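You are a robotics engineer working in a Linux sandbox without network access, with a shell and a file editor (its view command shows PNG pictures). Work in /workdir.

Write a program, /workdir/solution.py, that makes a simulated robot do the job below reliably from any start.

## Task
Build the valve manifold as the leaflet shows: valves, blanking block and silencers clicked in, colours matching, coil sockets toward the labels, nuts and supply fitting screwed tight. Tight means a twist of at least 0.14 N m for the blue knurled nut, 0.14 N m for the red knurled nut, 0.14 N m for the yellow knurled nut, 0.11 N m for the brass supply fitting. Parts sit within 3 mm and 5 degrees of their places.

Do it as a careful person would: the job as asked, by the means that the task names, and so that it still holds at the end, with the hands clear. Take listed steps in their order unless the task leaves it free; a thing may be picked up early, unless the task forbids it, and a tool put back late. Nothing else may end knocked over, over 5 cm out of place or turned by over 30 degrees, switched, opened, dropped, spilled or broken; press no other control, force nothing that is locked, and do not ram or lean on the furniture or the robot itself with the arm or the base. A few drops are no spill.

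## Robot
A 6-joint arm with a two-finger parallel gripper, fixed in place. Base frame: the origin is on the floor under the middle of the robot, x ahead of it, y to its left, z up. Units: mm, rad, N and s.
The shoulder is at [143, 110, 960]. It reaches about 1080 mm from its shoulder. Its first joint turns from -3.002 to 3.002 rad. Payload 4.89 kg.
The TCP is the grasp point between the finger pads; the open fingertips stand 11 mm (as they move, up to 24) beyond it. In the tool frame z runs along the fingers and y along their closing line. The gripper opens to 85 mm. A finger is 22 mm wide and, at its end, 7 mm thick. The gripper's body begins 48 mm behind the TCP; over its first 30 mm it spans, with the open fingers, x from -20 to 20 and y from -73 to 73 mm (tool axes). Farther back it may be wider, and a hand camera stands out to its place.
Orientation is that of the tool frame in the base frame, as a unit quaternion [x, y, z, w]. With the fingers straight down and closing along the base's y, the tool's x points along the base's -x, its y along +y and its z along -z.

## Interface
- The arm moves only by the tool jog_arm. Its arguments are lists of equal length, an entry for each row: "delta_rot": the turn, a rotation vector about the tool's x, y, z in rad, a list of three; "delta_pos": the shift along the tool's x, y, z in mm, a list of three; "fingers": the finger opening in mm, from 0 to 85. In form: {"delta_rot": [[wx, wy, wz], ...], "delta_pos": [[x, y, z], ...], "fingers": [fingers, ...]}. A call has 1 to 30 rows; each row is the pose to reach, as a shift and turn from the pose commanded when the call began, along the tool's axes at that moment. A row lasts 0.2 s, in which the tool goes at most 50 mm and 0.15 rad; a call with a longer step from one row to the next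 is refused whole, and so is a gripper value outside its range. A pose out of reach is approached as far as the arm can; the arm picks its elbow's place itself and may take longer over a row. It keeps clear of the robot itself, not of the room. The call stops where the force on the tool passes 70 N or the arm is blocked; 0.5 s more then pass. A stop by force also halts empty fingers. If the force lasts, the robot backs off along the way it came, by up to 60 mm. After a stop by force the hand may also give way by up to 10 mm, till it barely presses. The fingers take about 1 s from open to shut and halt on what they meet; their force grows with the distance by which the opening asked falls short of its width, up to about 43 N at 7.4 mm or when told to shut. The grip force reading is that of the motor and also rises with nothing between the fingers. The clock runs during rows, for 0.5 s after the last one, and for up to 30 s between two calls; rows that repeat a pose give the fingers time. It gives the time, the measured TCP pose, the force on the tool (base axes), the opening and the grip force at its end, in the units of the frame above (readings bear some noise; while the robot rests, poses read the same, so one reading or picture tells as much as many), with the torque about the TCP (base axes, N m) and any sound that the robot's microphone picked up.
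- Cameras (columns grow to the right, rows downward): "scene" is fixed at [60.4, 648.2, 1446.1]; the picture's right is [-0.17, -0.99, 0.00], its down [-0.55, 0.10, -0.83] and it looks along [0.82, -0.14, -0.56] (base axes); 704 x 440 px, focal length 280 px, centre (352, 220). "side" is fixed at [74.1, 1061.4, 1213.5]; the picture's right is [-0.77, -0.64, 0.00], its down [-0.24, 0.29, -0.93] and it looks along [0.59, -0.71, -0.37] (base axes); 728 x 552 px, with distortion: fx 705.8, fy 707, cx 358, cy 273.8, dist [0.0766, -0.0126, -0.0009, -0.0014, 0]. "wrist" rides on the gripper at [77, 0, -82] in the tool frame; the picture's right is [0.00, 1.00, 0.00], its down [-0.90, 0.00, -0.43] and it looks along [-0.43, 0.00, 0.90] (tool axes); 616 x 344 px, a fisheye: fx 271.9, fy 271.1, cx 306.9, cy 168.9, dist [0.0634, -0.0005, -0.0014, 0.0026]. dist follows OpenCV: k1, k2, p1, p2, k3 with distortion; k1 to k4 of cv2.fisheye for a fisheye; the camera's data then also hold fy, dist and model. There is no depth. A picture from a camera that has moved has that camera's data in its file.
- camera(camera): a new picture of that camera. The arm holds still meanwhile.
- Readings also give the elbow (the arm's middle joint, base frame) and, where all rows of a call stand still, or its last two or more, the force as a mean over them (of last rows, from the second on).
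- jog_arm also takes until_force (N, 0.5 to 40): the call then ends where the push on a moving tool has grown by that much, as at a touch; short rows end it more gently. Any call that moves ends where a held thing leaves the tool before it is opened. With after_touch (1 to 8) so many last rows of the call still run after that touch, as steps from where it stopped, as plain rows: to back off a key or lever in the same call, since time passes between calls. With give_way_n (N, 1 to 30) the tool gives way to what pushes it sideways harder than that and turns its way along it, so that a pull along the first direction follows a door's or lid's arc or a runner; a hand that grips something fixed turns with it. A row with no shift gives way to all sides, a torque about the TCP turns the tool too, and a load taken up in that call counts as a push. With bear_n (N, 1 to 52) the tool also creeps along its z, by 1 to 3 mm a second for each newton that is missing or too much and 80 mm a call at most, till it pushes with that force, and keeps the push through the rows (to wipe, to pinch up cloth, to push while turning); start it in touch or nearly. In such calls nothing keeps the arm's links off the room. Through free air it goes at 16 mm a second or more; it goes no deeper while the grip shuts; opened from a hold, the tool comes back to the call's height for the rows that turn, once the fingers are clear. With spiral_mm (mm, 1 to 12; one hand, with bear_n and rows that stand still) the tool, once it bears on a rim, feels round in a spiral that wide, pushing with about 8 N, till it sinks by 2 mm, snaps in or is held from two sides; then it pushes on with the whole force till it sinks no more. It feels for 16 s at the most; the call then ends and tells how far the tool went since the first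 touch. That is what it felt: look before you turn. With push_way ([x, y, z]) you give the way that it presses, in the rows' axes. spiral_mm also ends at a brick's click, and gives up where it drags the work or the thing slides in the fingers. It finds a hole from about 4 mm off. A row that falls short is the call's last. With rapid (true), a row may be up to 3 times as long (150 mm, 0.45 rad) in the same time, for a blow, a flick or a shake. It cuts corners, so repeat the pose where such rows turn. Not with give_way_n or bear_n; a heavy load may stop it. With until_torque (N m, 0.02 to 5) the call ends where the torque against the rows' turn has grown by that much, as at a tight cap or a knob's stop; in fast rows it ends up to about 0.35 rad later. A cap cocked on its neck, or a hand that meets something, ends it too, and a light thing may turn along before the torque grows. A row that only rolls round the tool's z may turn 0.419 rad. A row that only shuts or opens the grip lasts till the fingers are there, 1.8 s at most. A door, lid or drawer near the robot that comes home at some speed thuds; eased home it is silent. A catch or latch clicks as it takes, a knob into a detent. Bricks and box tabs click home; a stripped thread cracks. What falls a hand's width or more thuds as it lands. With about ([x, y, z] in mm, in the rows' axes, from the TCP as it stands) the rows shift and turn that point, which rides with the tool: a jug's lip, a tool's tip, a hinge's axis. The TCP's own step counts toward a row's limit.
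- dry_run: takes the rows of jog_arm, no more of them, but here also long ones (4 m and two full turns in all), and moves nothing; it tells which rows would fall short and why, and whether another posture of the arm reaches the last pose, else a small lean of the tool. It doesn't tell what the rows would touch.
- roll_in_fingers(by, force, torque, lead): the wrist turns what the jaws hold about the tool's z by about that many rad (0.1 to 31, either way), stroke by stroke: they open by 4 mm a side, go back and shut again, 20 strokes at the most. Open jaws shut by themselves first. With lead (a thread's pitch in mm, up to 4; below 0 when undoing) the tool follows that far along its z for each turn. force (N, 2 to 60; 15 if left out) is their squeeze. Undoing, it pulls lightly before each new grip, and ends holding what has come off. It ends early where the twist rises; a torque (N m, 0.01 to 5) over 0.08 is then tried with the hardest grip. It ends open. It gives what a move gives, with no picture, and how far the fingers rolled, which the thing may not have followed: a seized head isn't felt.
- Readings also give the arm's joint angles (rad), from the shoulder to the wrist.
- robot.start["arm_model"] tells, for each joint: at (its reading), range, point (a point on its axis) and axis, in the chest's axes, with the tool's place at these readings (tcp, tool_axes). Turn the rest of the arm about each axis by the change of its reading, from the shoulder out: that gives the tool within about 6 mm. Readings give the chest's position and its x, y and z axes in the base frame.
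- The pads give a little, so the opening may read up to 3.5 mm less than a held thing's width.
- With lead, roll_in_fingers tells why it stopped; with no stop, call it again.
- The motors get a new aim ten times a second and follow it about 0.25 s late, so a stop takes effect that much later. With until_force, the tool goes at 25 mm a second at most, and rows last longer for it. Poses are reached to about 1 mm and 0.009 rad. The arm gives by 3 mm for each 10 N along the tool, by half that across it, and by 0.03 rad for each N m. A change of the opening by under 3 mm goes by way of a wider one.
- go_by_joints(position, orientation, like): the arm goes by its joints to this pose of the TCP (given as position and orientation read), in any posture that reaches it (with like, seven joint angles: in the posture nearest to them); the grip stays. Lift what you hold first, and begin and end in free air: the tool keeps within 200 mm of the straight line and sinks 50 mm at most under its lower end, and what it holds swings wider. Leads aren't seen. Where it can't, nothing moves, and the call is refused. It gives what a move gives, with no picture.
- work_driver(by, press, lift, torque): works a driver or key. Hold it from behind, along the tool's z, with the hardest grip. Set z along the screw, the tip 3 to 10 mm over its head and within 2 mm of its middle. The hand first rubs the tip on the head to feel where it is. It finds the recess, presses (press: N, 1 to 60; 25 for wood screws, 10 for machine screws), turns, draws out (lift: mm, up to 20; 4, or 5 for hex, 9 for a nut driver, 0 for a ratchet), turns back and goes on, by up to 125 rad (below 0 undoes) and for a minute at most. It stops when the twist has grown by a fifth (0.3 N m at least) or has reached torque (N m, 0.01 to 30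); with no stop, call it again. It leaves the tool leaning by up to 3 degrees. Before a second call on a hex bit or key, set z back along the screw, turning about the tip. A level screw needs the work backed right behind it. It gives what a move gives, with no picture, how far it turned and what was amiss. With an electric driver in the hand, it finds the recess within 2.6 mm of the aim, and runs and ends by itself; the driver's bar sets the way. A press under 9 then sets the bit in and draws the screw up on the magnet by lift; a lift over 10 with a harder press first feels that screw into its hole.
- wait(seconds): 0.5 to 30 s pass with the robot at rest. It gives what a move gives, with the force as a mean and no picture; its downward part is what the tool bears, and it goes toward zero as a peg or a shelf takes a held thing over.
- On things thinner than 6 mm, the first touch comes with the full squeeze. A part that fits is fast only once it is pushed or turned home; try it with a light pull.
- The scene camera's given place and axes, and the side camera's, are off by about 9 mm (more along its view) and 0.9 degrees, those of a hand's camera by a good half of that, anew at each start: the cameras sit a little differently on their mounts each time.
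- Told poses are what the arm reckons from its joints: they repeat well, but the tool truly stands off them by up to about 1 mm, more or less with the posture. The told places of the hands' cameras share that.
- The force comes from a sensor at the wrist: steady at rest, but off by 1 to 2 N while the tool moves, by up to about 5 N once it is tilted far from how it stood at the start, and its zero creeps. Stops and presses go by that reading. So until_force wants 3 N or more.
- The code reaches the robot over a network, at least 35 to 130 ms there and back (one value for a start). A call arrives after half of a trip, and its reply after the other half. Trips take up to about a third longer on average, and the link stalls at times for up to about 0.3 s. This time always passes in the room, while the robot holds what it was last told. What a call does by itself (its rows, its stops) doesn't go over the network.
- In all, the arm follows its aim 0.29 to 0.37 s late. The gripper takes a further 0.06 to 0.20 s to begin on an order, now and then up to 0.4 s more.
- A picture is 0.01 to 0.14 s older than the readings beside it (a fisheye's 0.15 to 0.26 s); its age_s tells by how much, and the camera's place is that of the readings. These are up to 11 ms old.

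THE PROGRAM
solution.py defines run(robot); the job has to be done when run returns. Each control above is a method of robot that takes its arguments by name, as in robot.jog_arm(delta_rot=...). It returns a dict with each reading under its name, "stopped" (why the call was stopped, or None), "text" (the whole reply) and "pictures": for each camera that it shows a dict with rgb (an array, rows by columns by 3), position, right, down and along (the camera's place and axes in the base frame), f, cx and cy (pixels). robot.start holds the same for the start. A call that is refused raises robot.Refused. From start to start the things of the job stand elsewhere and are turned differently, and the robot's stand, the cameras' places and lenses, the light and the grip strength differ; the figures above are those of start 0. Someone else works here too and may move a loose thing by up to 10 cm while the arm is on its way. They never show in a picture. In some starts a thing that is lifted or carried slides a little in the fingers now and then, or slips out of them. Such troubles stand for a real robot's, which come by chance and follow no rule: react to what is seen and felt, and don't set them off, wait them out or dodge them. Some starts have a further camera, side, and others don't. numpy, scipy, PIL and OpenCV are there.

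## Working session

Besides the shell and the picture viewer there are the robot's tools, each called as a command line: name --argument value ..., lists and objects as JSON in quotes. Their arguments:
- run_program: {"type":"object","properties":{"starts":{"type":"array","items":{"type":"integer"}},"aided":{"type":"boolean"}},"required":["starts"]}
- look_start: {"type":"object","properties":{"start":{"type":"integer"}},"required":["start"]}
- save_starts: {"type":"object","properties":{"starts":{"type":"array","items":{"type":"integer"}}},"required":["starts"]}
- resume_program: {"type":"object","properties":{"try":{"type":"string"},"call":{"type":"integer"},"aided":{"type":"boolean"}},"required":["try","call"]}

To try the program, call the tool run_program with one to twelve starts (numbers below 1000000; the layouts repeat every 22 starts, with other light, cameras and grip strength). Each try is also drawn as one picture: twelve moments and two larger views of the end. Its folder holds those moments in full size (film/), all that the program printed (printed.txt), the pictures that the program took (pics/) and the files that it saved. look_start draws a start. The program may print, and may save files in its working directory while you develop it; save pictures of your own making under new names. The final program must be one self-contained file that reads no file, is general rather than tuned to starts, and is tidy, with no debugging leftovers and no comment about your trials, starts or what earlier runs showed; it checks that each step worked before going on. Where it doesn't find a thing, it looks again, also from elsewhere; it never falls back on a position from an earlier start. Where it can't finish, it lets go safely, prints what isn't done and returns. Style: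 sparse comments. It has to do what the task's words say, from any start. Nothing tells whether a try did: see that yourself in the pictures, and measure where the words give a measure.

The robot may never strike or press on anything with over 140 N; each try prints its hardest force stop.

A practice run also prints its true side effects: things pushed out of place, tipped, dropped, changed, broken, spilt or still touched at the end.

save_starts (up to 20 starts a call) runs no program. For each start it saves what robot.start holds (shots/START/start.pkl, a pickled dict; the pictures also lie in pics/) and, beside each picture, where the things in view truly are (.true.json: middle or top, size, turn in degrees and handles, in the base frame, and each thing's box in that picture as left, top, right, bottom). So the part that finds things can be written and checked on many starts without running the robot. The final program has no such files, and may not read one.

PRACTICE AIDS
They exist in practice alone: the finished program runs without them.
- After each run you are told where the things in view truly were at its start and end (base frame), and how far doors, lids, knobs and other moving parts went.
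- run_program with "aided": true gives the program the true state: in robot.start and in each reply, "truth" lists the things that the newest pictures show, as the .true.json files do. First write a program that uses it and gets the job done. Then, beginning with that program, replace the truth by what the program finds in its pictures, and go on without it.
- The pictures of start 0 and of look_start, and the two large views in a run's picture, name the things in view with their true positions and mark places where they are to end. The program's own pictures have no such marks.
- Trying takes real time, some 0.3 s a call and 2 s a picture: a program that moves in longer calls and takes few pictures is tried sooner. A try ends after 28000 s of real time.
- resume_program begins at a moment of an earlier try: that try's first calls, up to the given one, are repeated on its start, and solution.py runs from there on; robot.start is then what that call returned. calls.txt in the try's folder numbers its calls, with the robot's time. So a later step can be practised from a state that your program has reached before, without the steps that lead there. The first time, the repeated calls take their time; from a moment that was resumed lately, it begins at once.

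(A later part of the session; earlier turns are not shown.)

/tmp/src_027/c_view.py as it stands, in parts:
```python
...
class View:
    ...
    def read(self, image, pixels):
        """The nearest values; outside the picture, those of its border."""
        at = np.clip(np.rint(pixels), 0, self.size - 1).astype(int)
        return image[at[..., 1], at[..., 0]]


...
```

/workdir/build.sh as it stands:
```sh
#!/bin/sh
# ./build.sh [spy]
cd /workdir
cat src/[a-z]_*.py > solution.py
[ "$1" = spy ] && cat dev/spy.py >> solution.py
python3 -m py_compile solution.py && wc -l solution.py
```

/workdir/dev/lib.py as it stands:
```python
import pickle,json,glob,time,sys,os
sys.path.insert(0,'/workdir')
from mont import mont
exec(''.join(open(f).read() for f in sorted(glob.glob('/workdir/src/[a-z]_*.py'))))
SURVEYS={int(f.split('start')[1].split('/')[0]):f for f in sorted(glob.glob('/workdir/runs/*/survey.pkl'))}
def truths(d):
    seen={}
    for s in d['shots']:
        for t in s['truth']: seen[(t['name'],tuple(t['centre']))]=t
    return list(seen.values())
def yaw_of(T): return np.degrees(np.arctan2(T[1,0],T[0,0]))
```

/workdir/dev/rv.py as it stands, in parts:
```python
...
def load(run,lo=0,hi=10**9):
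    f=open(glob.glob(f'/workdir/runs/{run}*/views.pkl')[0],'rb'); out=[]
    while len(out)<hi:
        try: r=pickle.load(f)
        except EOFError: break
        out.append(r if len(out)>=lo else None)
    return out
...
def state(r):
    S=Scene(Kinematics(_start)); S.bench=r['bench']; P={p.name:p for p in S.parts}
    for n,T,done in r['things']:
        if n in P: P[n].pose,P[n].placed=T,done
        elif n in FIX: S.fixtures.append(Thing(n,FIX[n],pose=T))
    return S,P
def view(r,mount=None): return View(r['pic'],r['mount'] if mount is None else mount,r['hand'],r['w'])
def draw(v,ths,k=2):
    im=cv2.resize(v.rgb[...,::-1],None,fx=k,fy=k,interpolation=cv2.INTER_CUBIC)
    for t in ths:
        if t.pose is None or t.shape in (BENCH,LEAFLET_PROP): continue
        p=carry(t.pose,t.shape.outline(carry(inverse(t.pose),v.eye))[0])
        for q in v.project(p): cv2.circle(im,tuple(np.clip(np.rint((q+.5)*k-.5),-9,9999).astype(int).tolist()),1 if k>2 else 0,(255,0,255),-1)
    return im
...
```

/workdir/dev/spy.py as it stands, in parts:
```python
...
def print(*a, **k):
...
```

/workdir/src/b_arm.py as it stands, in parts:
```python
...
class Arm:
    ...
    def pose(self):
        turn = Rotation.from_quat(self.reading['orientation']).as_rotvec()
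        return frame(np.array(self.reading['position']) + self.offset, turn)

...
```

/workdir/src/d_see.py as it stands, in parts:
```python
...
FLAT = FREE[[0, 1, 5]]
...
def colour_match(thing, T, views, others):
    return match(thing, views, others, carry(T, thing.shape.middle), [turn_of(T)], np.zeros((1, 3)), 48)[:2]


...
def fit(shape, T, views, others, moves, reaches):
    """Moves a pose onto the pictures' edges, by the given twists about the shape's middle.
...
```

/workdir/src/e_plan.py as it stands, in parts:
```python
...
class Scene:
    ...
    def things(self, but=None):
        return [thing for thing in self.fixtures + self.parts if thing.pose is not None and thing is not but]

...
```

```bash
cd /workdir && cat src/f_job.py
```

```text
# ---------------------------------------------------------------- the job

# Camera places in the manifold's frame and the ways it faces there.
SURVEY = [(-420, -20, 300, 0), (-190, -20, 300, 0), (-110, -10, 220, 20), (40, -20, 300, 0),
          (290, -20, 300, 0), (60, -90, 230, 90), (420, -20, 300, 180), (190, -20, 300, 180),
          (110, -30, 220, 160), (-40, -20, 300, 180), (-290, -20, 300, 180), (-60, -70, 230, 90)]
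SECOND_SURVEY = [(x, y, 230, 90) for y, way in ((-230, 1), (10, -1)) for x in (-420, -210, 0, 210, 420)[::way]]
FINAL_SURVEY = [(-170, -70, 230, 50), (0, -100, 230, 90), (200, -50, 230, 140)]
FOUND = 0.2
TORQUE = 0.2
LEAD = 1.25


class Builder:
    def __init__(self, robot):
        self.robot = robot
        self.arm = Arm(robot)
        self.scene = Scene(self.arm.kinematics)
        self.mount = np.zeros(6)
        self.held = None
        self.grip = None
        self.views = []

    # Moving and looking

    def look(self):
        return View(self.arm.picture(), self.mount, self.arm.pose, self.arm.width)

    def travel(self, B, opening=None):
        arm = self.arm
        if self.held:
            edge = carry(self.grip, self.held.shape.edge[::2])
            balls = new_balls = np.vstack([hand_balls(round(arm.width)), np.c_[edge, np.zeros(len(edge))]])
            opening, step = arm.opening, 24
        else:
            balls, new_balls, step = hand_balls(round(arm.width)), hand_balls(opening), 44
        A = self.scene.way_out(arm.pose, balls, self.held)
        corners = self.scene.route(A, B, balls, new_balls, self.held)
        out = line(arm.pose, A, 8) + [A] if norm(A[:3, 3] - arm.pose[:3, 3]) > 1 else []
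        up = out + line(A, corners[0], step / 2.2) + corners[:1]
        across = [T for a, b in zip(corners, corners[1:]) for T in arm.kinematics.arc(a, b, step)]
        across += corners[-1:] * max(1, int(abs(opening - arm.opening) / 12) - len(across))
        arm.follow(up + across + line(corners[-1], B, step / 2.2), [arm.opening] * len(up) + [opening])

    def survey(self, stops):
        bench, views = self.scene.bench, []
        for *eye, heading in stops:
            T = turn_of(bench) @ turned(z=heading) @ HAND_DOWN
            T = shifted(T, carry(bench, np.array(eye)) - T[:3, :3] @ CAMERA_AT)
            try:
                self.travel(self.scene.raised(T, 0), 85)
                views.append(self.look())
            except Failed as trouble:
                print(f'A view was left out: {trouble}.')
        return views

    def get_bearings(self):
        """Finds the manifold, fits the camera's mount on it, and finds everything else on the bench."""
        arm, scene = self.arm, self.scene
        rough = find_manifold([View(picture) for picture in self.robot.start['pictures'].values()])
        for swing in np.radians([0, 40, -40, 80, -80]):
            if rough is None:
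                T = shifted(frame(turn=swing * UP) @ shifted(HAND_DOWN, [520, 0, 0]), 1200 * UP)
                arm.move(scene.raised(arm.pose, 1200))
                arm.follow(arm.kinematics.arc(arm.pose, T, 44))
                rough = find_manifold([self.look()])
        if rough is None:
            raise Failed('the manifold was not found')
        scene.bench = rough
        scene.fixtures = [Thing('not yet seen', Shape([box(1150, 300, 0, 290, MIXED, y=300)], 500), pose=rough)]
        views = self.survey(SURVEY)
        nearer = find_manifold(views)
        self.mount, scene.bench = calibrate(views, rough if nearer is None else nearer)
        for view in views:
            view.remount(self.mount)

        scene.fixtures = [Thing('bench', BENCH, pose=scene.bench), Thing('manifold', MANIFOLD, pose=scene.bench)]
        for thing in (Thing('cream tray', tray(190, 150, CREAM), [CREAM]),
                      Thing('black tray', tray(170, 210, SLATE), [SLATE])):
            self.locate(thing, views, scene.ground(10))
            scene.fixtures.append(thing)
        leaflet = find_leaflet(views, scene.things(), scene.bench)
        if leaflet is None:
            raise Failed('the leaflet was not found')
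        scene.fixtures += [Thing('leaflet', LEAFLET, pose=leaflet),
                           Thing('its prop', LEAFLET_PROP, pose=leaflet @ turned(x=LEAFLET_LEAN)),
                           Thing('white block', Shape([box(160, 40, 0, 18, WHITE)], 6), [WHITE])]
        self.locate(scene.fixtures[-1], views, scene.ground(10))
        self.find_missing(views)

    def locate(self, thing, views, points, closely=False):
        others = self.scene.things(thing)
        merit, T = find(thing, views, others, points)
        if isinstance(thing, Part) and len(views) > 1 and FOUND / 2 < merit < (1 if closely else 1.5 * FOUND):
            _, merit, T = tumbled(thing, T, sights(views, carry(T, thing.shape.middle), 4), others)
        thing.pose = T if merit > FOUND else None
        return merit > FOUND

    def find_missing(self, views, points=None):
        for part in sorted(self.scene.parts, key=lambda part: -part.shape.radius):
            if part.pose is None:
                self.locate(part, views, self.scene.ground(5) if points is None else points)

    def forget_moved(self, views, but=None):
        """Drops the poses of loose parts that these views should show and don't."""
        for part in self.scene.parts:
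            if part.pose is not None and not part.placed and part is not but:
                near = [view for view in sights(views, part.middle, 4) if norm(view.eye - part.middle) < 400]
                if near and match(part, near, self.scene.things(part), part.middle, [turn_of(part.pose)],
                                  lattice(2, 3), 32)[1] < -0.15:
                    part.pose = None

    def look_at(self, part, views):
        self.travel(self.scene.viewpoint(part.middle, views, part), 85)
        return views + [self.look()]

    def rise(self, part, views):
        return on_guide(part, views, self.scene.things(part), self.scene.bench @ part.seat)

    def inspect(self, part):
        """Finds out from near by how a part lies; looks all over the bench if it has gone."""
        scene, taken, stale, surveys = self.scene, [], 0, [SURVEY, SECOND_SURVEY, SURVEY]
        seat = scene.bench @ part.seat
        for _ in range(8):
            while part.pose is None:
                if not surveys:
                    raise Missing(f'the {part.name} was not found')
                all_round = self.survey(surveys.pop(0))
                self.forget_moved(all_round)
                self.find_missing(all_round)
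            place = part.middle
            taken = self.look_at(part, taken if taken[stale:] else self.look_at(part, taken))
            views = self.views = taken[stale:]
            if part.carried and norm(place[:2] - seat[:2, 3]) < 50 and (up := self.rise(part, views)) is not None:
                part.pose = shifted(seat, up * UP)
                if part.shape.disc and is_upended(part, views, scene.things(part)):
                    part.pose = part.pose @ part.shape.upended
                part.placed = part.thread > 0 and part.pose[2, 2] > 0
                return
            around = scene.ground(4, place, 150)
            if not self.locate(part, views, around, closely=True):
                self.locate(part, views[-1:], around)
                stale = len(taken)
            elif norm(part.middle - place) > 25:
                stale = len(taken)
            elif abs(part.pose[2, :3]).max() > 0.9999 or len(views) > 2:
                self.forget_moved(views, part)
                self.find_missing(views, around)
                return
        raise Missing(f'the {part.name} could not be made out')

    # Handling

    def clear_of(self, part, T, opening):
        """The pose drawn back along the fingers till the hand is above the part."""
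        top = max(carry(part.pose, part.shape.edge)[:, 2].max(), level(self.scene.things(), part.middle))
        return T @ frame(UP * max(top + 12 - lowest(T, hand_balls(opening)), 0) / T[2, 2])

    def take(self, part, plan):
        arm, others = self.arm, self.scene.things(part)
        part.grabs.append(part.pose @ plan.grasp)
        self.travel(self.clear_of(part, part.grabs[-1], plan.opening), plan.opening)
        view = self.look()
        if not is_unmoved(part, view, others):
            raise Failed(f'the {part.name} is not where it was')
        part.pose = judge(part, part.pose, self.views + [view], others)[2]
        T = part.pose @ plan.grasp
        above = self.clear_of(part, T, plan.opening)
        arm.align(above)
        if arm.feel(T, 4, 4) and norm(arm.pose[:3, 3] - T[:3, 3]) > 2:
            arm.move(above)
            raise Failed(f'the fingers met something on their way to the {part.name}')
        arm.grip(*np.arange(plan.width - SQUEEZE, plan.opening - 3, 3.5)[::-1])
        if abs(arm.width - plan.width) > SQUEEZE / 2:
            arm.grip(plan.opening)
            arm.move(above)
            raise Failed(f'the fingers missed the {part.name}')
        grip = inverse(plan.grasp)
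        off = carry(inverse(arm.pose), part.middle) - carry(grip, part.shape.middle)
        self.held, self.grip, arm.holds = part, shifted(grip, off * [1, 0, 1]), arm.width
        part.carried, part.hint = True, np.zeros(3)
        if norm(part.pose[:2, 3] - (self.scene.bench @ part.seat)[:2, 3]) < 6:
            self.draw_off(part)

    def draw_off(self, part):
        """Draws the held part gently up its guide. One that holds fast is left in place."""
        arm, T = self.arm, self.arm.pose
        if arm.feel(shifted(T, 8 * UP), 4, 0.5):
            arm.move(T, 2)
            self.let_go(10)
            self.draw_back(part)
            part.placed = True
            raise Failed(f'the {part.name} is already fast')

    def let_go(self, spare):
        arm, part = self.arm, self.held
        part.pose, opening = arm.pose @ self.grip, min(round(arm.width + spare), 85)
        self.held, arm.holds = None, 0
        arm.grip(*np.arange(arm.width + 0.5, opening - 3, 3.5), opening)

    def draw_back(self, part):
        self.arm.move(self.clear_of(part, self.arm.pose, round(self.arm.width)), 12)

    def put_down(self, target):
        arm, part = self.arm, self.held
        T = target @ inverse(self.grip)
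        self.travel(shifted(T, 14 * UP))
        if not arm.feel(shifted(T, 4 * UP), 4, 2):
            arm.feel(shifted(T, -8 * UP), 4, 0.7)
        self.let_go(14)
        self.draw_back(part)
        part.pose, part.hint = target, target[:3, 2] * part.shape.disc
        part.spots.append(part.middle)

    def move_aside(self, part, plan, depth=0):
        if plan.blockers:
            if depth > 1:
                raise Failed(f'the {part.name} is hemmed in')
            self.inspect(plan.blockers[0])
            return self.move_aside(plan.blockers[0], self.scene.plan_move(plan.blockers[0]), depth + 1)
        self.take(part, plan)
        self.put_down(plan.target)

    def insert(self, part, seat):
        """Pushes the held part on to its guide, as far as it goes without turning."""
        arm, scene = self.arm, self.scene
        self.travel(shifted(seat @ inverse(self.grip), UP * (part.entry + 14)))
        view = self.look()
        others = [Thing('held', part.shape, pose=arm.pose @ self.grip)] + [p for p in scene.parts if p.placed]
        deck, share = fit(MANIFOLD_TOP, scene.bench, [view], others, FLAT, (3, 2))
        off = carry(deck, part.seat[:3, 3]) - seat[:3, 3]
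        print('   deck', off.round(2), round(share, 2))
        T = shifted(seat @ inverse(self.grip), UP * part.thread + off * (share > 0.4 and norm(off) < 2))

        def short():
            return arm.pose[2, 3] - T[2, 3]

        def press(force):
            arm.feel(shifted(arm.pose, -UP * (max(short(), 0) + 6 + force / 2)), force, 1.3)
            print('   press', force, (arm.pose[:3, 3] - T[:3, 3]).round(1), arm.sounds.split(), bool(arm.reading['stopped']))

        arm.align(shifted(T, UP * (part.entry - part.thread + 4)))
        arm.sounds = ''
        press(5)
        if short() > 1.5 and 'snap' not in arm.sounds:
            arm.jog([arm.pose] * 3, bear_n=10, spiral_mm=3, push_way=(-arm.pose[2, :3]).tolist())
            print('   spiral', (arm.pose[:3, 3] - T[:3, 3]).round(1), arm.sounds.split(), arm.reading['stopped'], arm.reading['ft_force'])
            press(6)
        if not part.clicks and short() > (part.entry - part.thread) / 2 + 0.5:
            raise Failed(f'the {part.name} did not go in')
        if part.clicks and 'snap' not in arm.sounds:
            press(16)
            if 'snap' not in arm.sounds and (not arm.feel(shifted(arm.pose, 7 * UP), 4, 0.6) or short() > 2):
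                raise Failed(f'the {part.name} did not click in')

    def hover(self, point, opening):
        """Brings the upright hand to 10 mm above what stands at a point."""
        point = point * [1, 1, 0] + UP * (level(self.scene.things(), point) + 10 + fingertip(0))
        T = self.scene.overhead(point, self.arm.pose)
        self.travel(T, opening)
        self.arm.align(T)
        return T

    def tighten(self, part):
        """Screws down a part that rests on its thread. Tells whether it got tight."""
        arm, seat = self.arm, carry(self.scene.bench, part.seat[:3, 3])
        grasp = seat + UP * (part.shape.middle[2] - 4.5 + fingertip(2 * part.shape.high[0]))
        up = min(part.pose[2, 3] - seat[2], part.thread)
        self.hover(seat, 32)
        for _ in range(14):
            if up < -4 or arm.feel(self.scene.overhead(grasp + UP * max(up, 0), arm.pose), 5, 2):
                return False
            stopped = arm.call('roll_in_fingers', by=31, force=15, lead=LEAD, torque=TORQUE)
            up -= LEAD * arm.reading['fingers rolled'] / (2 * np.pi)
            print('   roll', arm.reading['fingers rolled'], stopped, arm.pose[:3, 3].round(1), arm.reading.get('heard'))
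            arm.grip(32)
            # A valve that jumps out of its catch is told as a thing that has come off.
            if stopped and 'come off' not in stopped:
                return 'torque asked for' in stopped
        return False

    def press_home(self, part):
        """Presses on a placed part's top, so that a catch under it takes again. Tells whether it is down."""
        arm = self.arm
        _, crown, _, _ = max(part.shape.bodies, key=lambda body: body[1][2] + body[2][2])
        T = self.hover(carry(part.pose, crown), 0)
        for _ in range(3):
            arm.sounds = ''
            arm.feel(shifted(T, -24 * UP), 12, 1.5)
            depth = T[2, 3] - arm.pose[2, 3]
            arm.move(T, 4)
            print('   home', part.name, round(10 - depth, 1), arm.sounds.split())
            if 'pop' not in arm.sounds:
                return abs(depth - 10) < 2
        return False

    def is_home(self, part, views):
        up = self.rise(part, views)
        return up is not None and up < 2.5

    def bring(self, part):
        """Puts a part on its guide, or else moves something so that this can be done next."""
        self.inspect(part)
        if part.placed:
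            return
        plan = self.scene.plan_fitting(part)
        if plan is None or plan.blockers:
            self.move_aside(part, plan or self.scene.plan_move(part))
        else:
            self.take(part, plan)
            self.insert(part, plan.target)
            self.let_go(10)
            part.pose, part.placed = shifted(self.scene.bench @ part.seat, UP * part.thread), True
            self.draw_back(part)

    def finish(self, part):
        """Tightens a placed part if it has a thread, and checks that it is home."""
        fast = not part.thread or self.tighten(part)
        if part.thread:
            self.draw_back(part)
        part.pose = self.scene.bench @ part.seat
        if fast and 'pop' in self.arm.sounds:
            fast = self.press_home(part)
        views = [self.look()]
        while fast and not (home := self.is_home(part, views)) and len(views) < 3:
            views = self.look_at(part, views)
        part.placed = part.done = fast and home
        if not part.done:
            raise Failed(f'the {part.name} is not home')

    def recover(self):
        """Frees the hand after a step that failed: on a free spot, or else just where it is."""
        arm, part = self.arm, self.held
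        if arm.holds:
            part.pose = arm.pose @ self.grip
            rest = max(part.rests, key=lambda rest: rest[2, :3] @ part.pose[2, :3])
            target = self.scene.spot(part, rest, inverse(self.grip), round(arm.width))
            with contextlib.suppress(Failed):
                if target is not None:
                    self.put_down(target)
        if arm.holds:
            arm.feel(shifted(arm.pose, UP * (TABLE - arm.pose[2, 3])), 4, 2)
            self.let_go(6)
            self.draw_back(part)
        elif self.held:
            self.held, part.pose = None, arm.pose @ self.grip
            part.pose = shifted(part.pose, UP * (TABLE + 15 - part.middle[2]))
            arm.call('wait', seconds=2)

    def install(self, part):
        for _ in range(16):
            if self.arm.knocks > 1:
                raise Failed('the hand met something unseen twice')
            try:
                self.recover()
                if not part.placed:
                    self.bring(part)
                if part.placed:
                    self.finish(part)
                    return
            except Missing:
                raise
            except Failed as trouble:
                print(f'Trying again: {trouble}.')
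        raise Failed(f'gave up on the {part.name}')

    def check_all(self):
        down = [not part.clicks or self.press_home(part) for part in self.scene.parts]
        views = self.survey(FINAL_SURVEY)
        for part, is_down in zip(self.scene.parts, down):
            part.done = is_down and self.is_home(part, views)

    def withdraw(self):
        """Sets down what the hand still holds, and lifts it clear."""
        arm, scene = self.arm, self.scene
        with contextlib.suppress(Failed):
            self.recover()
        with contextlib.suppress(Failed):
            if arm.pose[2, 3] < TABLE + 200 and scene.bench is not None:
                arm.move(scene.way_out(arm.pose, hand_balls(round(arm.width)), None))
                arm.move(scene.raised(arm.pose, TABLE + 200))


def run(robot):
    builder = Builder(robot)
    try:
        builder.get_bearings()
        for part in builder.scene.parts:
            builder.install(part)
        builder.check_all()
    except Failed as trouble:
        print(f'Stopped: {trouble}.')
    builder.withdraw()
    undone = [part.name for part in builder.scene.parts if not part.done]
    print('Not done: ' + ', '.join(undone) + '.' if undone else 'The manifold is built.')
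```

```bash
cd /workdir && cat dev/rv.py dev/spy.py resume.sh dev/ed.py; cat dev/t24.py; ls runs; ls runs/030*
```

```text
# replay helpers for runs/*/views.pkl
exec(open('/workdir/dev/lib.py').read())
np.set_printoptions(legacy='1.25',suppress=True,precision=2,linewidth=200)
def load(run,lo=0,hi=10**9):
    f=open(glob.glob(f'/workdir/runs/{run}*/views.pkl')[0],'rb'); out=[]
    while len(out)<hi:
        try: r=pickle.load(f)
        except EOFError: break
        out.append(r if len(out)>=lo else None)
    return out
FIX={'bench':BENCH,'manifold':MANIFOLD,'cream tray':tray(190,150,CREAM),'black tray':tray(170,210,SLATE),'white block':Shape([box(160,40,0,18,WHITE)],6),'leaflet':LEAFLET,'its prop':LEAFLET_PROP}
_start=pickle.load(open('/workdir/shots/0/start.pkl','rb'))
def state(r):
    S=Scene(Kinematics(_start)); S.bench=r['bench']; P={p.name:p for p in S.parts}
    for n,T,done in r['things']:
        if n in P: P[n].pose,P[n].placed=T,done
        elif n in FIX: S.fixtures.append(Thing(n,FIX[n],pose=T))
    return S,P
def view(r,mount=None): return View(r['pic'],r['mount'] if mount is None else mount,r['hand'],r['w'])
def draw(v,ths,k=2):
    im=cv2.resize(v.rgb[...,::-1],None,fx=k,fy=k,interpolation=cv2.INTER_CUBIC)
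    for t in ths:
        if t.pose is None or t.shape in (BENCH,LEAFLET_PROP): continue
        p=carry(t.pose,t.shape.outline(carry(inverse(t.pose),v.eye))[0])
        for q in v.project(p): cv2.circle(im,tuple(np.clip(np.rint((q+.5)*k-.5),-9,9999).astype(int).tolist()),1 if k>2 else 0,(255,0,255),-1)
    return im
def crop(v,p,r=45,ths=(),size=300,k=4):
    c=v.project(p); R=int(r*272/norm(p-v.eye)); im=cv2.copyMakeBorder(draw(v,ths,k),900,900,900,900,0); c=(c*k+900).astype(int)
    return cv2.resize(im[c[1]-R*k:c[1]+R*k,c[0]-R*k:c[0]+R*k],(size,size))


# ---- development spy
import pickle as _pk, time as _tm
np.set_printoptions(legacy='1.25', suppress=True, precision=2)
_LOG = dict(views=[], truth=[])
_KEY = {'fitting': 'supply', 'valve': 'air valve', 'blanking': 'blanking', 'silencer': 'silencer', 'coil': 'solenoid', 'nut': 'knurled'}


def _true(part, at):
    w = part.name.split()
    key = 'solenoid' if w[0] == 'coil' else 'blanking' if w[0] == 'blanking' else _KEY[w[-1]]
    if key in ('air valve', 'knurled'):
        key = w[0] + ' ' + key
    c = [t for t in _LOG['truth'] if key in t['name']]
    if not c:
        return ''
    t = min(c, key=lambda t: norm(t['centre'] - at))
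    return 'TRUE-est %s yaw %s tilt %s' % ((t['centre'] - at).round(1), t['yaw'], t['tilt'])


def _look(self):
    r = self.robot.camera(camera='wrist')
    class R:
        def camera(s, camera): return r
    rob, self.arm.robot = self.arm.robot, R()
    v = _look0(self)
    self.arm.robot = rob
    _LOG['truth'] = r.get('truth') or []
    _LOG['views'].append(dict(pic=r['pictures']['wrist'], hand=v.hand, w=v.opening, truth=r.get('truth'), mount=self.mount, bench=self.scene.bench,
        things=[(t.name, t.pose, getattr(t, 'placed', None)) for t in self.scene.fixtures + self.scene.parts],
        time=self.arm.reading['time_s'], done=[p.done for p in self.scene.parts], offset=self.arm.offset, held=self.held and self.held.name, grip=self.grip, tag=_tag[-1]))
    with open('views.pkl', 'ab') as f:
        _pk.dump(_LOG['views'].pop(), f)
    _n[0] += 1
    if _n[0] > 170: raise SystemExit('too many views')
    if self.held:
        print('   held', _true(self.held, carry(self.arm.pose @ self.grip, (self.held.shape.low + self.held.shape.high) / 2)))
    return v


_tag, _n = [''], [0]
_look0, Builder.look = Builder.look, _look


def _wrap(cls, name, after):
    f = getattr(cls, name)
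    def g(self, *a, **k):
        _tag.append(name); t = _tm.process_time()
        try:
            r = f(self, *a, **k)
        finally:
            _tag.pop()
        after(self, a, r, _tm.process_time() - t)
        return r
    setattr(cls, name, g)


def _pose(p):
    return 'none' if p.pose is None else '%s yaw %.1f tilt %.1f %s' % (p.middle.round(1), np.degrees(np.arctan2(p.pose[1, 0], p.pose[0, 0])), angle(p.pose[:3, 2], UP), _true(p, carry(p.pose, (p.shape.low + p.shape.high) / 2)))


def _plan(name):
    return lambda s, a, r, t: print('  ', name, r and ('tilt %.0f' % tilt(a[0].pose @ r.grasp), r.grasp[:3, 3].round(), r.width, r.opening, r.target[:3, 3].round(), 'tilt %.0f' % tilt(r.target @ r.grasp), [b.name for b in r.blockers]), 'cpu %.1f' % t)


_wrap(Builder, 'inspect', lambda s, a, r, t: print('[v%d t%.0f] %s:' % (_n[0], s.arm.reading['time_s'], a[0].name), _pose(a[0]), 'cpu %.1f' % t))
_wrap(Builder, 'get_bearings', lambda s, a, r, t: print('missing', [p.name for p in s.scene.fixtures + s.scene.parts if p.pose is None], 'cpu %.1f' % t))
_wrap(Builder, 'take', lambda s, a, r, t: print('   took', _pose(a[0]), s.arm.width))
for _k in ('insert', 'put_down', 'survey', 'finish', 'check_all'):
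    _wrap(Builder, _k, lambda *a: None)
_wrap(Scene, 'plan_fitting', _plan('fit'))
_wrap(Scene, 'plan_move', _plan('move'))

_bad = [0]
_print = print


def print(*a, **k):
    t = ' '.join(str(x) for x in a).replace('array', '')
    with open('log.txt', 'a') as f: _print(t, file=f)
    if t.startswith(('Trying', 'Stopped', 'Not done', 'The manifold', 'A view')): _print('v%d' % _n[0], t)
    if t.startswith('Trying again') and ('not home' in t or 'not found' in t or 'no way' in t or 'no clear' in t or 'no place' in t):
        _bad[0] += 1
        if _bad[0] > 2: raise SystemExit('dev abort')


RESUME = None
if RESUME:
    def _restore(self):
        f = open('/workdir/runs/%s/views.pkl' % RESUME[0], 'rb')
        for _ in range(RESUME[1] + 1):
            r = _pk.load(f)
        fix = {'bench': BENCH, 'manifold': MANIFOLD, 'cream tray': tray(190, 150, CREAM), 'black tray': tray(170, 210, SLATE),
               'white block': Shape([box(160, 40, 0, 18, WHITE)], 6), 'leaflet': LEAFLET, 'its prop': LEAFLET_PROP}
        S = self.scene; P = {p.name: p for p in S.parts}
        self.mount, S.bench = r['mount'], r['bench']
        for n, T, placed in r['things']:
            if n in P: P[n].pose, P[n].placed, P[n].done = T, placed, placed
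            else: S.fixtures.append(Thing(n, fix[n], pose=T))
        self.arm.picture()
        if r['held']:
            self.held, self.grip, self.arm.holds, self.arm.opening = P[r['held']], r['grip'], self.arm.width, 0
    Builder.get_bearings = _restore
    _install = Builder.install
    Builder.install = lambda self, part: part.done or _install(self, part)
#!/bin/sh
# ./resume.sh RUNDIR VIEW : build with spy restoring the state of that view; prints the call number
cd /workdir; ./build.sh spy
sed -i "s/^RESUME = None/RESUME = ('$1', $2)/" solution.py
python3 - <<E
import pickle
f=open('runs/$1/views.pkl','rb')
for _ in range($2+1): r=pickle.load(f)
print(r['tag'],r['held'],r.get('time'),[l.strip() for l in open('runs/$1/calls.txt') if 'camera' in l and float(l.split()[1])>=r.get('time',0)][:1])
E
def edit(p, pairs):
    p='/workdir/'+p; s=open(p).read()
    for a,b in pairs:
        assert s.count(a)==1,(p,a,s.count(a))
        s=s.replace(a,b)
    open(p,'w').write(s)
def between(p, a, b, new):
    p='/workdir/'+p; s=open(p).read(); i=s.index(a); j=s.index(b,i)
    open(p,'w').write(s[:i]+new+s[j:])
# regression of close inspection against truth: t24.py RUN [-fp]
exec(open('/workdir/dev/rv.py').read())
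KEY={'fitting':'supply','valve':'air valve','blanking':'blanking','silencer':'silencer','coil':'solenoid','nut':'knurled'}
def key(part):
    w=part.name.split(); k='solenoid' if w[0]=='coil' else 'blanking' if w[0]=='blanking' else KEY[w[-1]]
    return w[0]+' '+k if k in('air valve','knurled') else k
def tilt_of(T): return angle(T[:3,2],UP)
for run in [a for a in sys.argv[1:] if a[0]!='-']:
  R=load(run)
  for i,r in enumerate(R):
    if r['tag']=='inspect' and (i+1==len(R) or R[i+1]['tag']!='inspect') and R[i-1]['tag']=='inspect':
        S,P=state(r); part=next(p for p,d in zip(S.parts,r['done']) if not d)
        if part.pose is None: continue
        views=[view(R[k]) for k in (i-1,i)]
        B=Builder.__new__(Builder); B.scene=S; place=part.middle; oth=S.things(part)
        c=[t for t in r['truth'] if key(part) in t['name']]
        if not c: continue
        t=min(c,key=lambda t:norm(t['centre']-place))
        pts=S.ground(4,place,150)
        if '-fp' in sys.argv:
            # hide the real part behind a known box
            S.fixtures.append(Thing('x',Shape([box(*[2.2*part.shape.radius]*2,0,2*part.shape.radius,MIXED)],50),pose=frame([*t['centre'][:2],TABLE]))); oth=S.things(part)
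        m0,T0=find(part,views,oth,pts); t0=time.time()
        if T0 is None or m0<0.1: print(run,i,part.name,'none %.2f'%m0) if '-fp' not in sys.argv else 0; continue
        _,m1,T1=tumbled(part,T0,views,oth); mid=(part.shape.low+part.shape.high)/2
        e=[norm(carry(T,mid)-t['centre']) for T in (T0,T1)]
        sym=lambda a:a
        bad=max(e)>2.5 or max(abs(sym(tilt_of(T))-sym(t['tilt'])) for T in(T0,T1))>0.5
        if bad or '-v' in sys.argv: print(run,i,part.name,'true tilt',t['tilt'],'| %.2f err %.1f tilt %.0f | %.2f err %.1f tilt %.0f  cpu %.1f'%(m0,e[0],tilt_of(T0),m1,e[1],tilt_of(T1),time.time()-t0),flush=True)
003_start17
004_start17
005_start17
006_start17
007_start17
008_start17
009_start17
010_start17
011_start17
012_start17
013_start0
013_start11
014_start1
014_start10
014_start13
014_start15
014_start16
014_start18
014_start19
014_start2
014_start20
014_start3
014_start4
014_start6
015_start17
016_start17
017_start17
018_start17
019_start17
020_start17
021_start17
022_start17
023_start17
024_start10
024_start11
024_start15
024_start19
024_start2
024_start6
025_start6
026_start6
027_start0
027_start13
027_start16
027_start18
027_start3
027_start4
027_start41
027_start6
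028_start3
029_start0
030_start1
030_start18
030_start5
030_start7
030_start8
030_start9
runs/030_start1:
calls.txt
film
film.png
log.txt
pics
printed.txt
solution.py
views.pkl

runs/030_start18:
calls.txt
film
film.png
log.txt
pics
printed.txt
solution.py
views.pkl

runs/030_start5:
calls.txt
film
film.png
log.txt
pics
printed.txt
solution.py
views.pkl

runs/030_start7:
calls.txt
film
film.png
log.txt
pics
printed.txt
solution.py
views.pkl

runs/030_start8:
calls.txt
film
film.png
log.txt
pics
printed.txt
solution.py
views.pkl

runs/030_start9:
calls.txt
film
film.png
log.txt
pics
printed.txt
solution.py
views.pkl
```

```bash
cd /workdir && export OMP_NUM_THREADS=1 OPENBLAS_NUM_THREADS=1 && ./build.sh spy && cat > dev/t41.py <<'EOF'
exec(open('/workdir/dev/rv.py').read())
for run in sys.argv[1:]:
    R=load(run); S,P=state(R[-1]); print(run)
    for n in ('blue','red','yellow'):
        p=P[n+' nut']; V=[view(r) for r in R[-3:]]; o=S.things(p)
        for T in (p.pose,p.pose@p.shape.upended):
            T2,share=fit(p.shape,T,V,o,FLAT[:2],(4,3,2))
            print(n, round(share,2), np.round(colour_match(p,T2,V,o),3), (T2[:3,3]-T[:3,3]).round(1), p.hint)
EOF
python3 dev/t41.py 030_start1 030_start5
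```

```text
1809 solution.py
030_start1
blue 0.44 [0.57 0.5 ] [-0.  -0.1  0. ] [0. 0. 0.]
blue 0.22 [0.45 0.41] [0.8 1.8 0. ] [0. 0. 0.]
red 0.0 [0. 0.] [0. 0. 0.] [0. 0. 0.]
red 0.0 [0. 0.] [0. 0. 0.] [0. 0. 0.]
yellow 0.0 [0. 0.] [0. 0. 0.] [0. 0. 0.]
yellow 0.0 [0. 0.] [0. 0. 0.] [0. 0. 0.]
030_start5
blue 0.81 [0.31 0.65] [-0.3  0.   0. ] [0. 0. 0.]
blue 0.3 [0.18 0.38] [0.1 0.1 0. ] [0. 0. 0.]
red 0.76 [0.57 0.75] [-0.2 -0.   0. ] [0. 0. 0.]
red 0.32 [0.39 0.61] [ 1.7 -2.6  0. ] [0. 0. 0.]
yellow 0.76 [0.42 0.58] [-0.2  0.1  0. ] [0. 0. 0.]
yellow 0.29 [0.22 0.35] [-0.1  0.1  0. ] [0. 0. 0.]
```

```bash
cd /workdir && export OMP_NUM_THREADS=1 OPENBLAS_NUM_THREADS=1 && cat runs/030_start1/printed.txt | tail -30; tail -20 runs/030_start1/log.txt; tail -8 runs/030_start1/calls.txt; python3 - <<'EOF'
exec(open('/workdir/dev/rv.py').read())
R=load('030_start1'); print(len(R),[ (r['tag'],r['time']) for r in R[-6:]])
S,P=state(R[-1])
ims=[draw(view(r),S.things(),1) for r in R[-4:]]
cv2.imwrite('/workdir/v/a.png',np.vstack([np.hstack(ims[:2]),np.hstack(ims[2:])]))
EOF
```

```text
v35 Trying again: the fingers missed the blanking block.
v85 The manifold is built.
   home blue valve -0.0 []
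   home red valve 0.1 []
   home yellow valve 0.1 []
   home blanking block 0.2 []
   home rear silencer 0.2 []
   home front silencer -0.1 []
   guide supply fitting 3 [0.82 0.59 0.37]
   guide blue valve 3 [1.42 0.55 0.03]
   guide red valve 3 [ 1.3   0.51 -0.01]
   guide yellow valve 3 [ 0.57  0.51 -0.04]
   guide blanking block 3 [0.44 0.6  0.01]
   guide rear silencer 3 [0.17 0.56 0.71]
   guide front silencer 3 [0.59 0.58 0.68]
   guide coil for the blue valve 3 [0.79 0.53 0.57]
   guide coil for the red valve 3 [1.77 0.48 0.54]
   guide coil for the yellow valve 3 [0.95 0.5  0.53]
   guide blue nut 3 [0.01 0.76 0.65]
   guide red nut 3 [0.08 0.69 0.67]
   guide yellow nut 3 [0.11 0.74 0.68]
The manifold is built.
397 1386.4 s jog_arm
398 1390.1 s jog_arm
399 1390.2 s camera
400 1393.3 s jog_arm
401 1393.3 s camera
402 1396.6 s jog_arm
403 1396.7 s camera
404 1401.2 s jog_arm
72 [('insert', 720.9), ('finish', 734.4), ('inspect', 742.5), ('inspect', 747.9), ('take', 754.7), ('insert', 767.9)]
```

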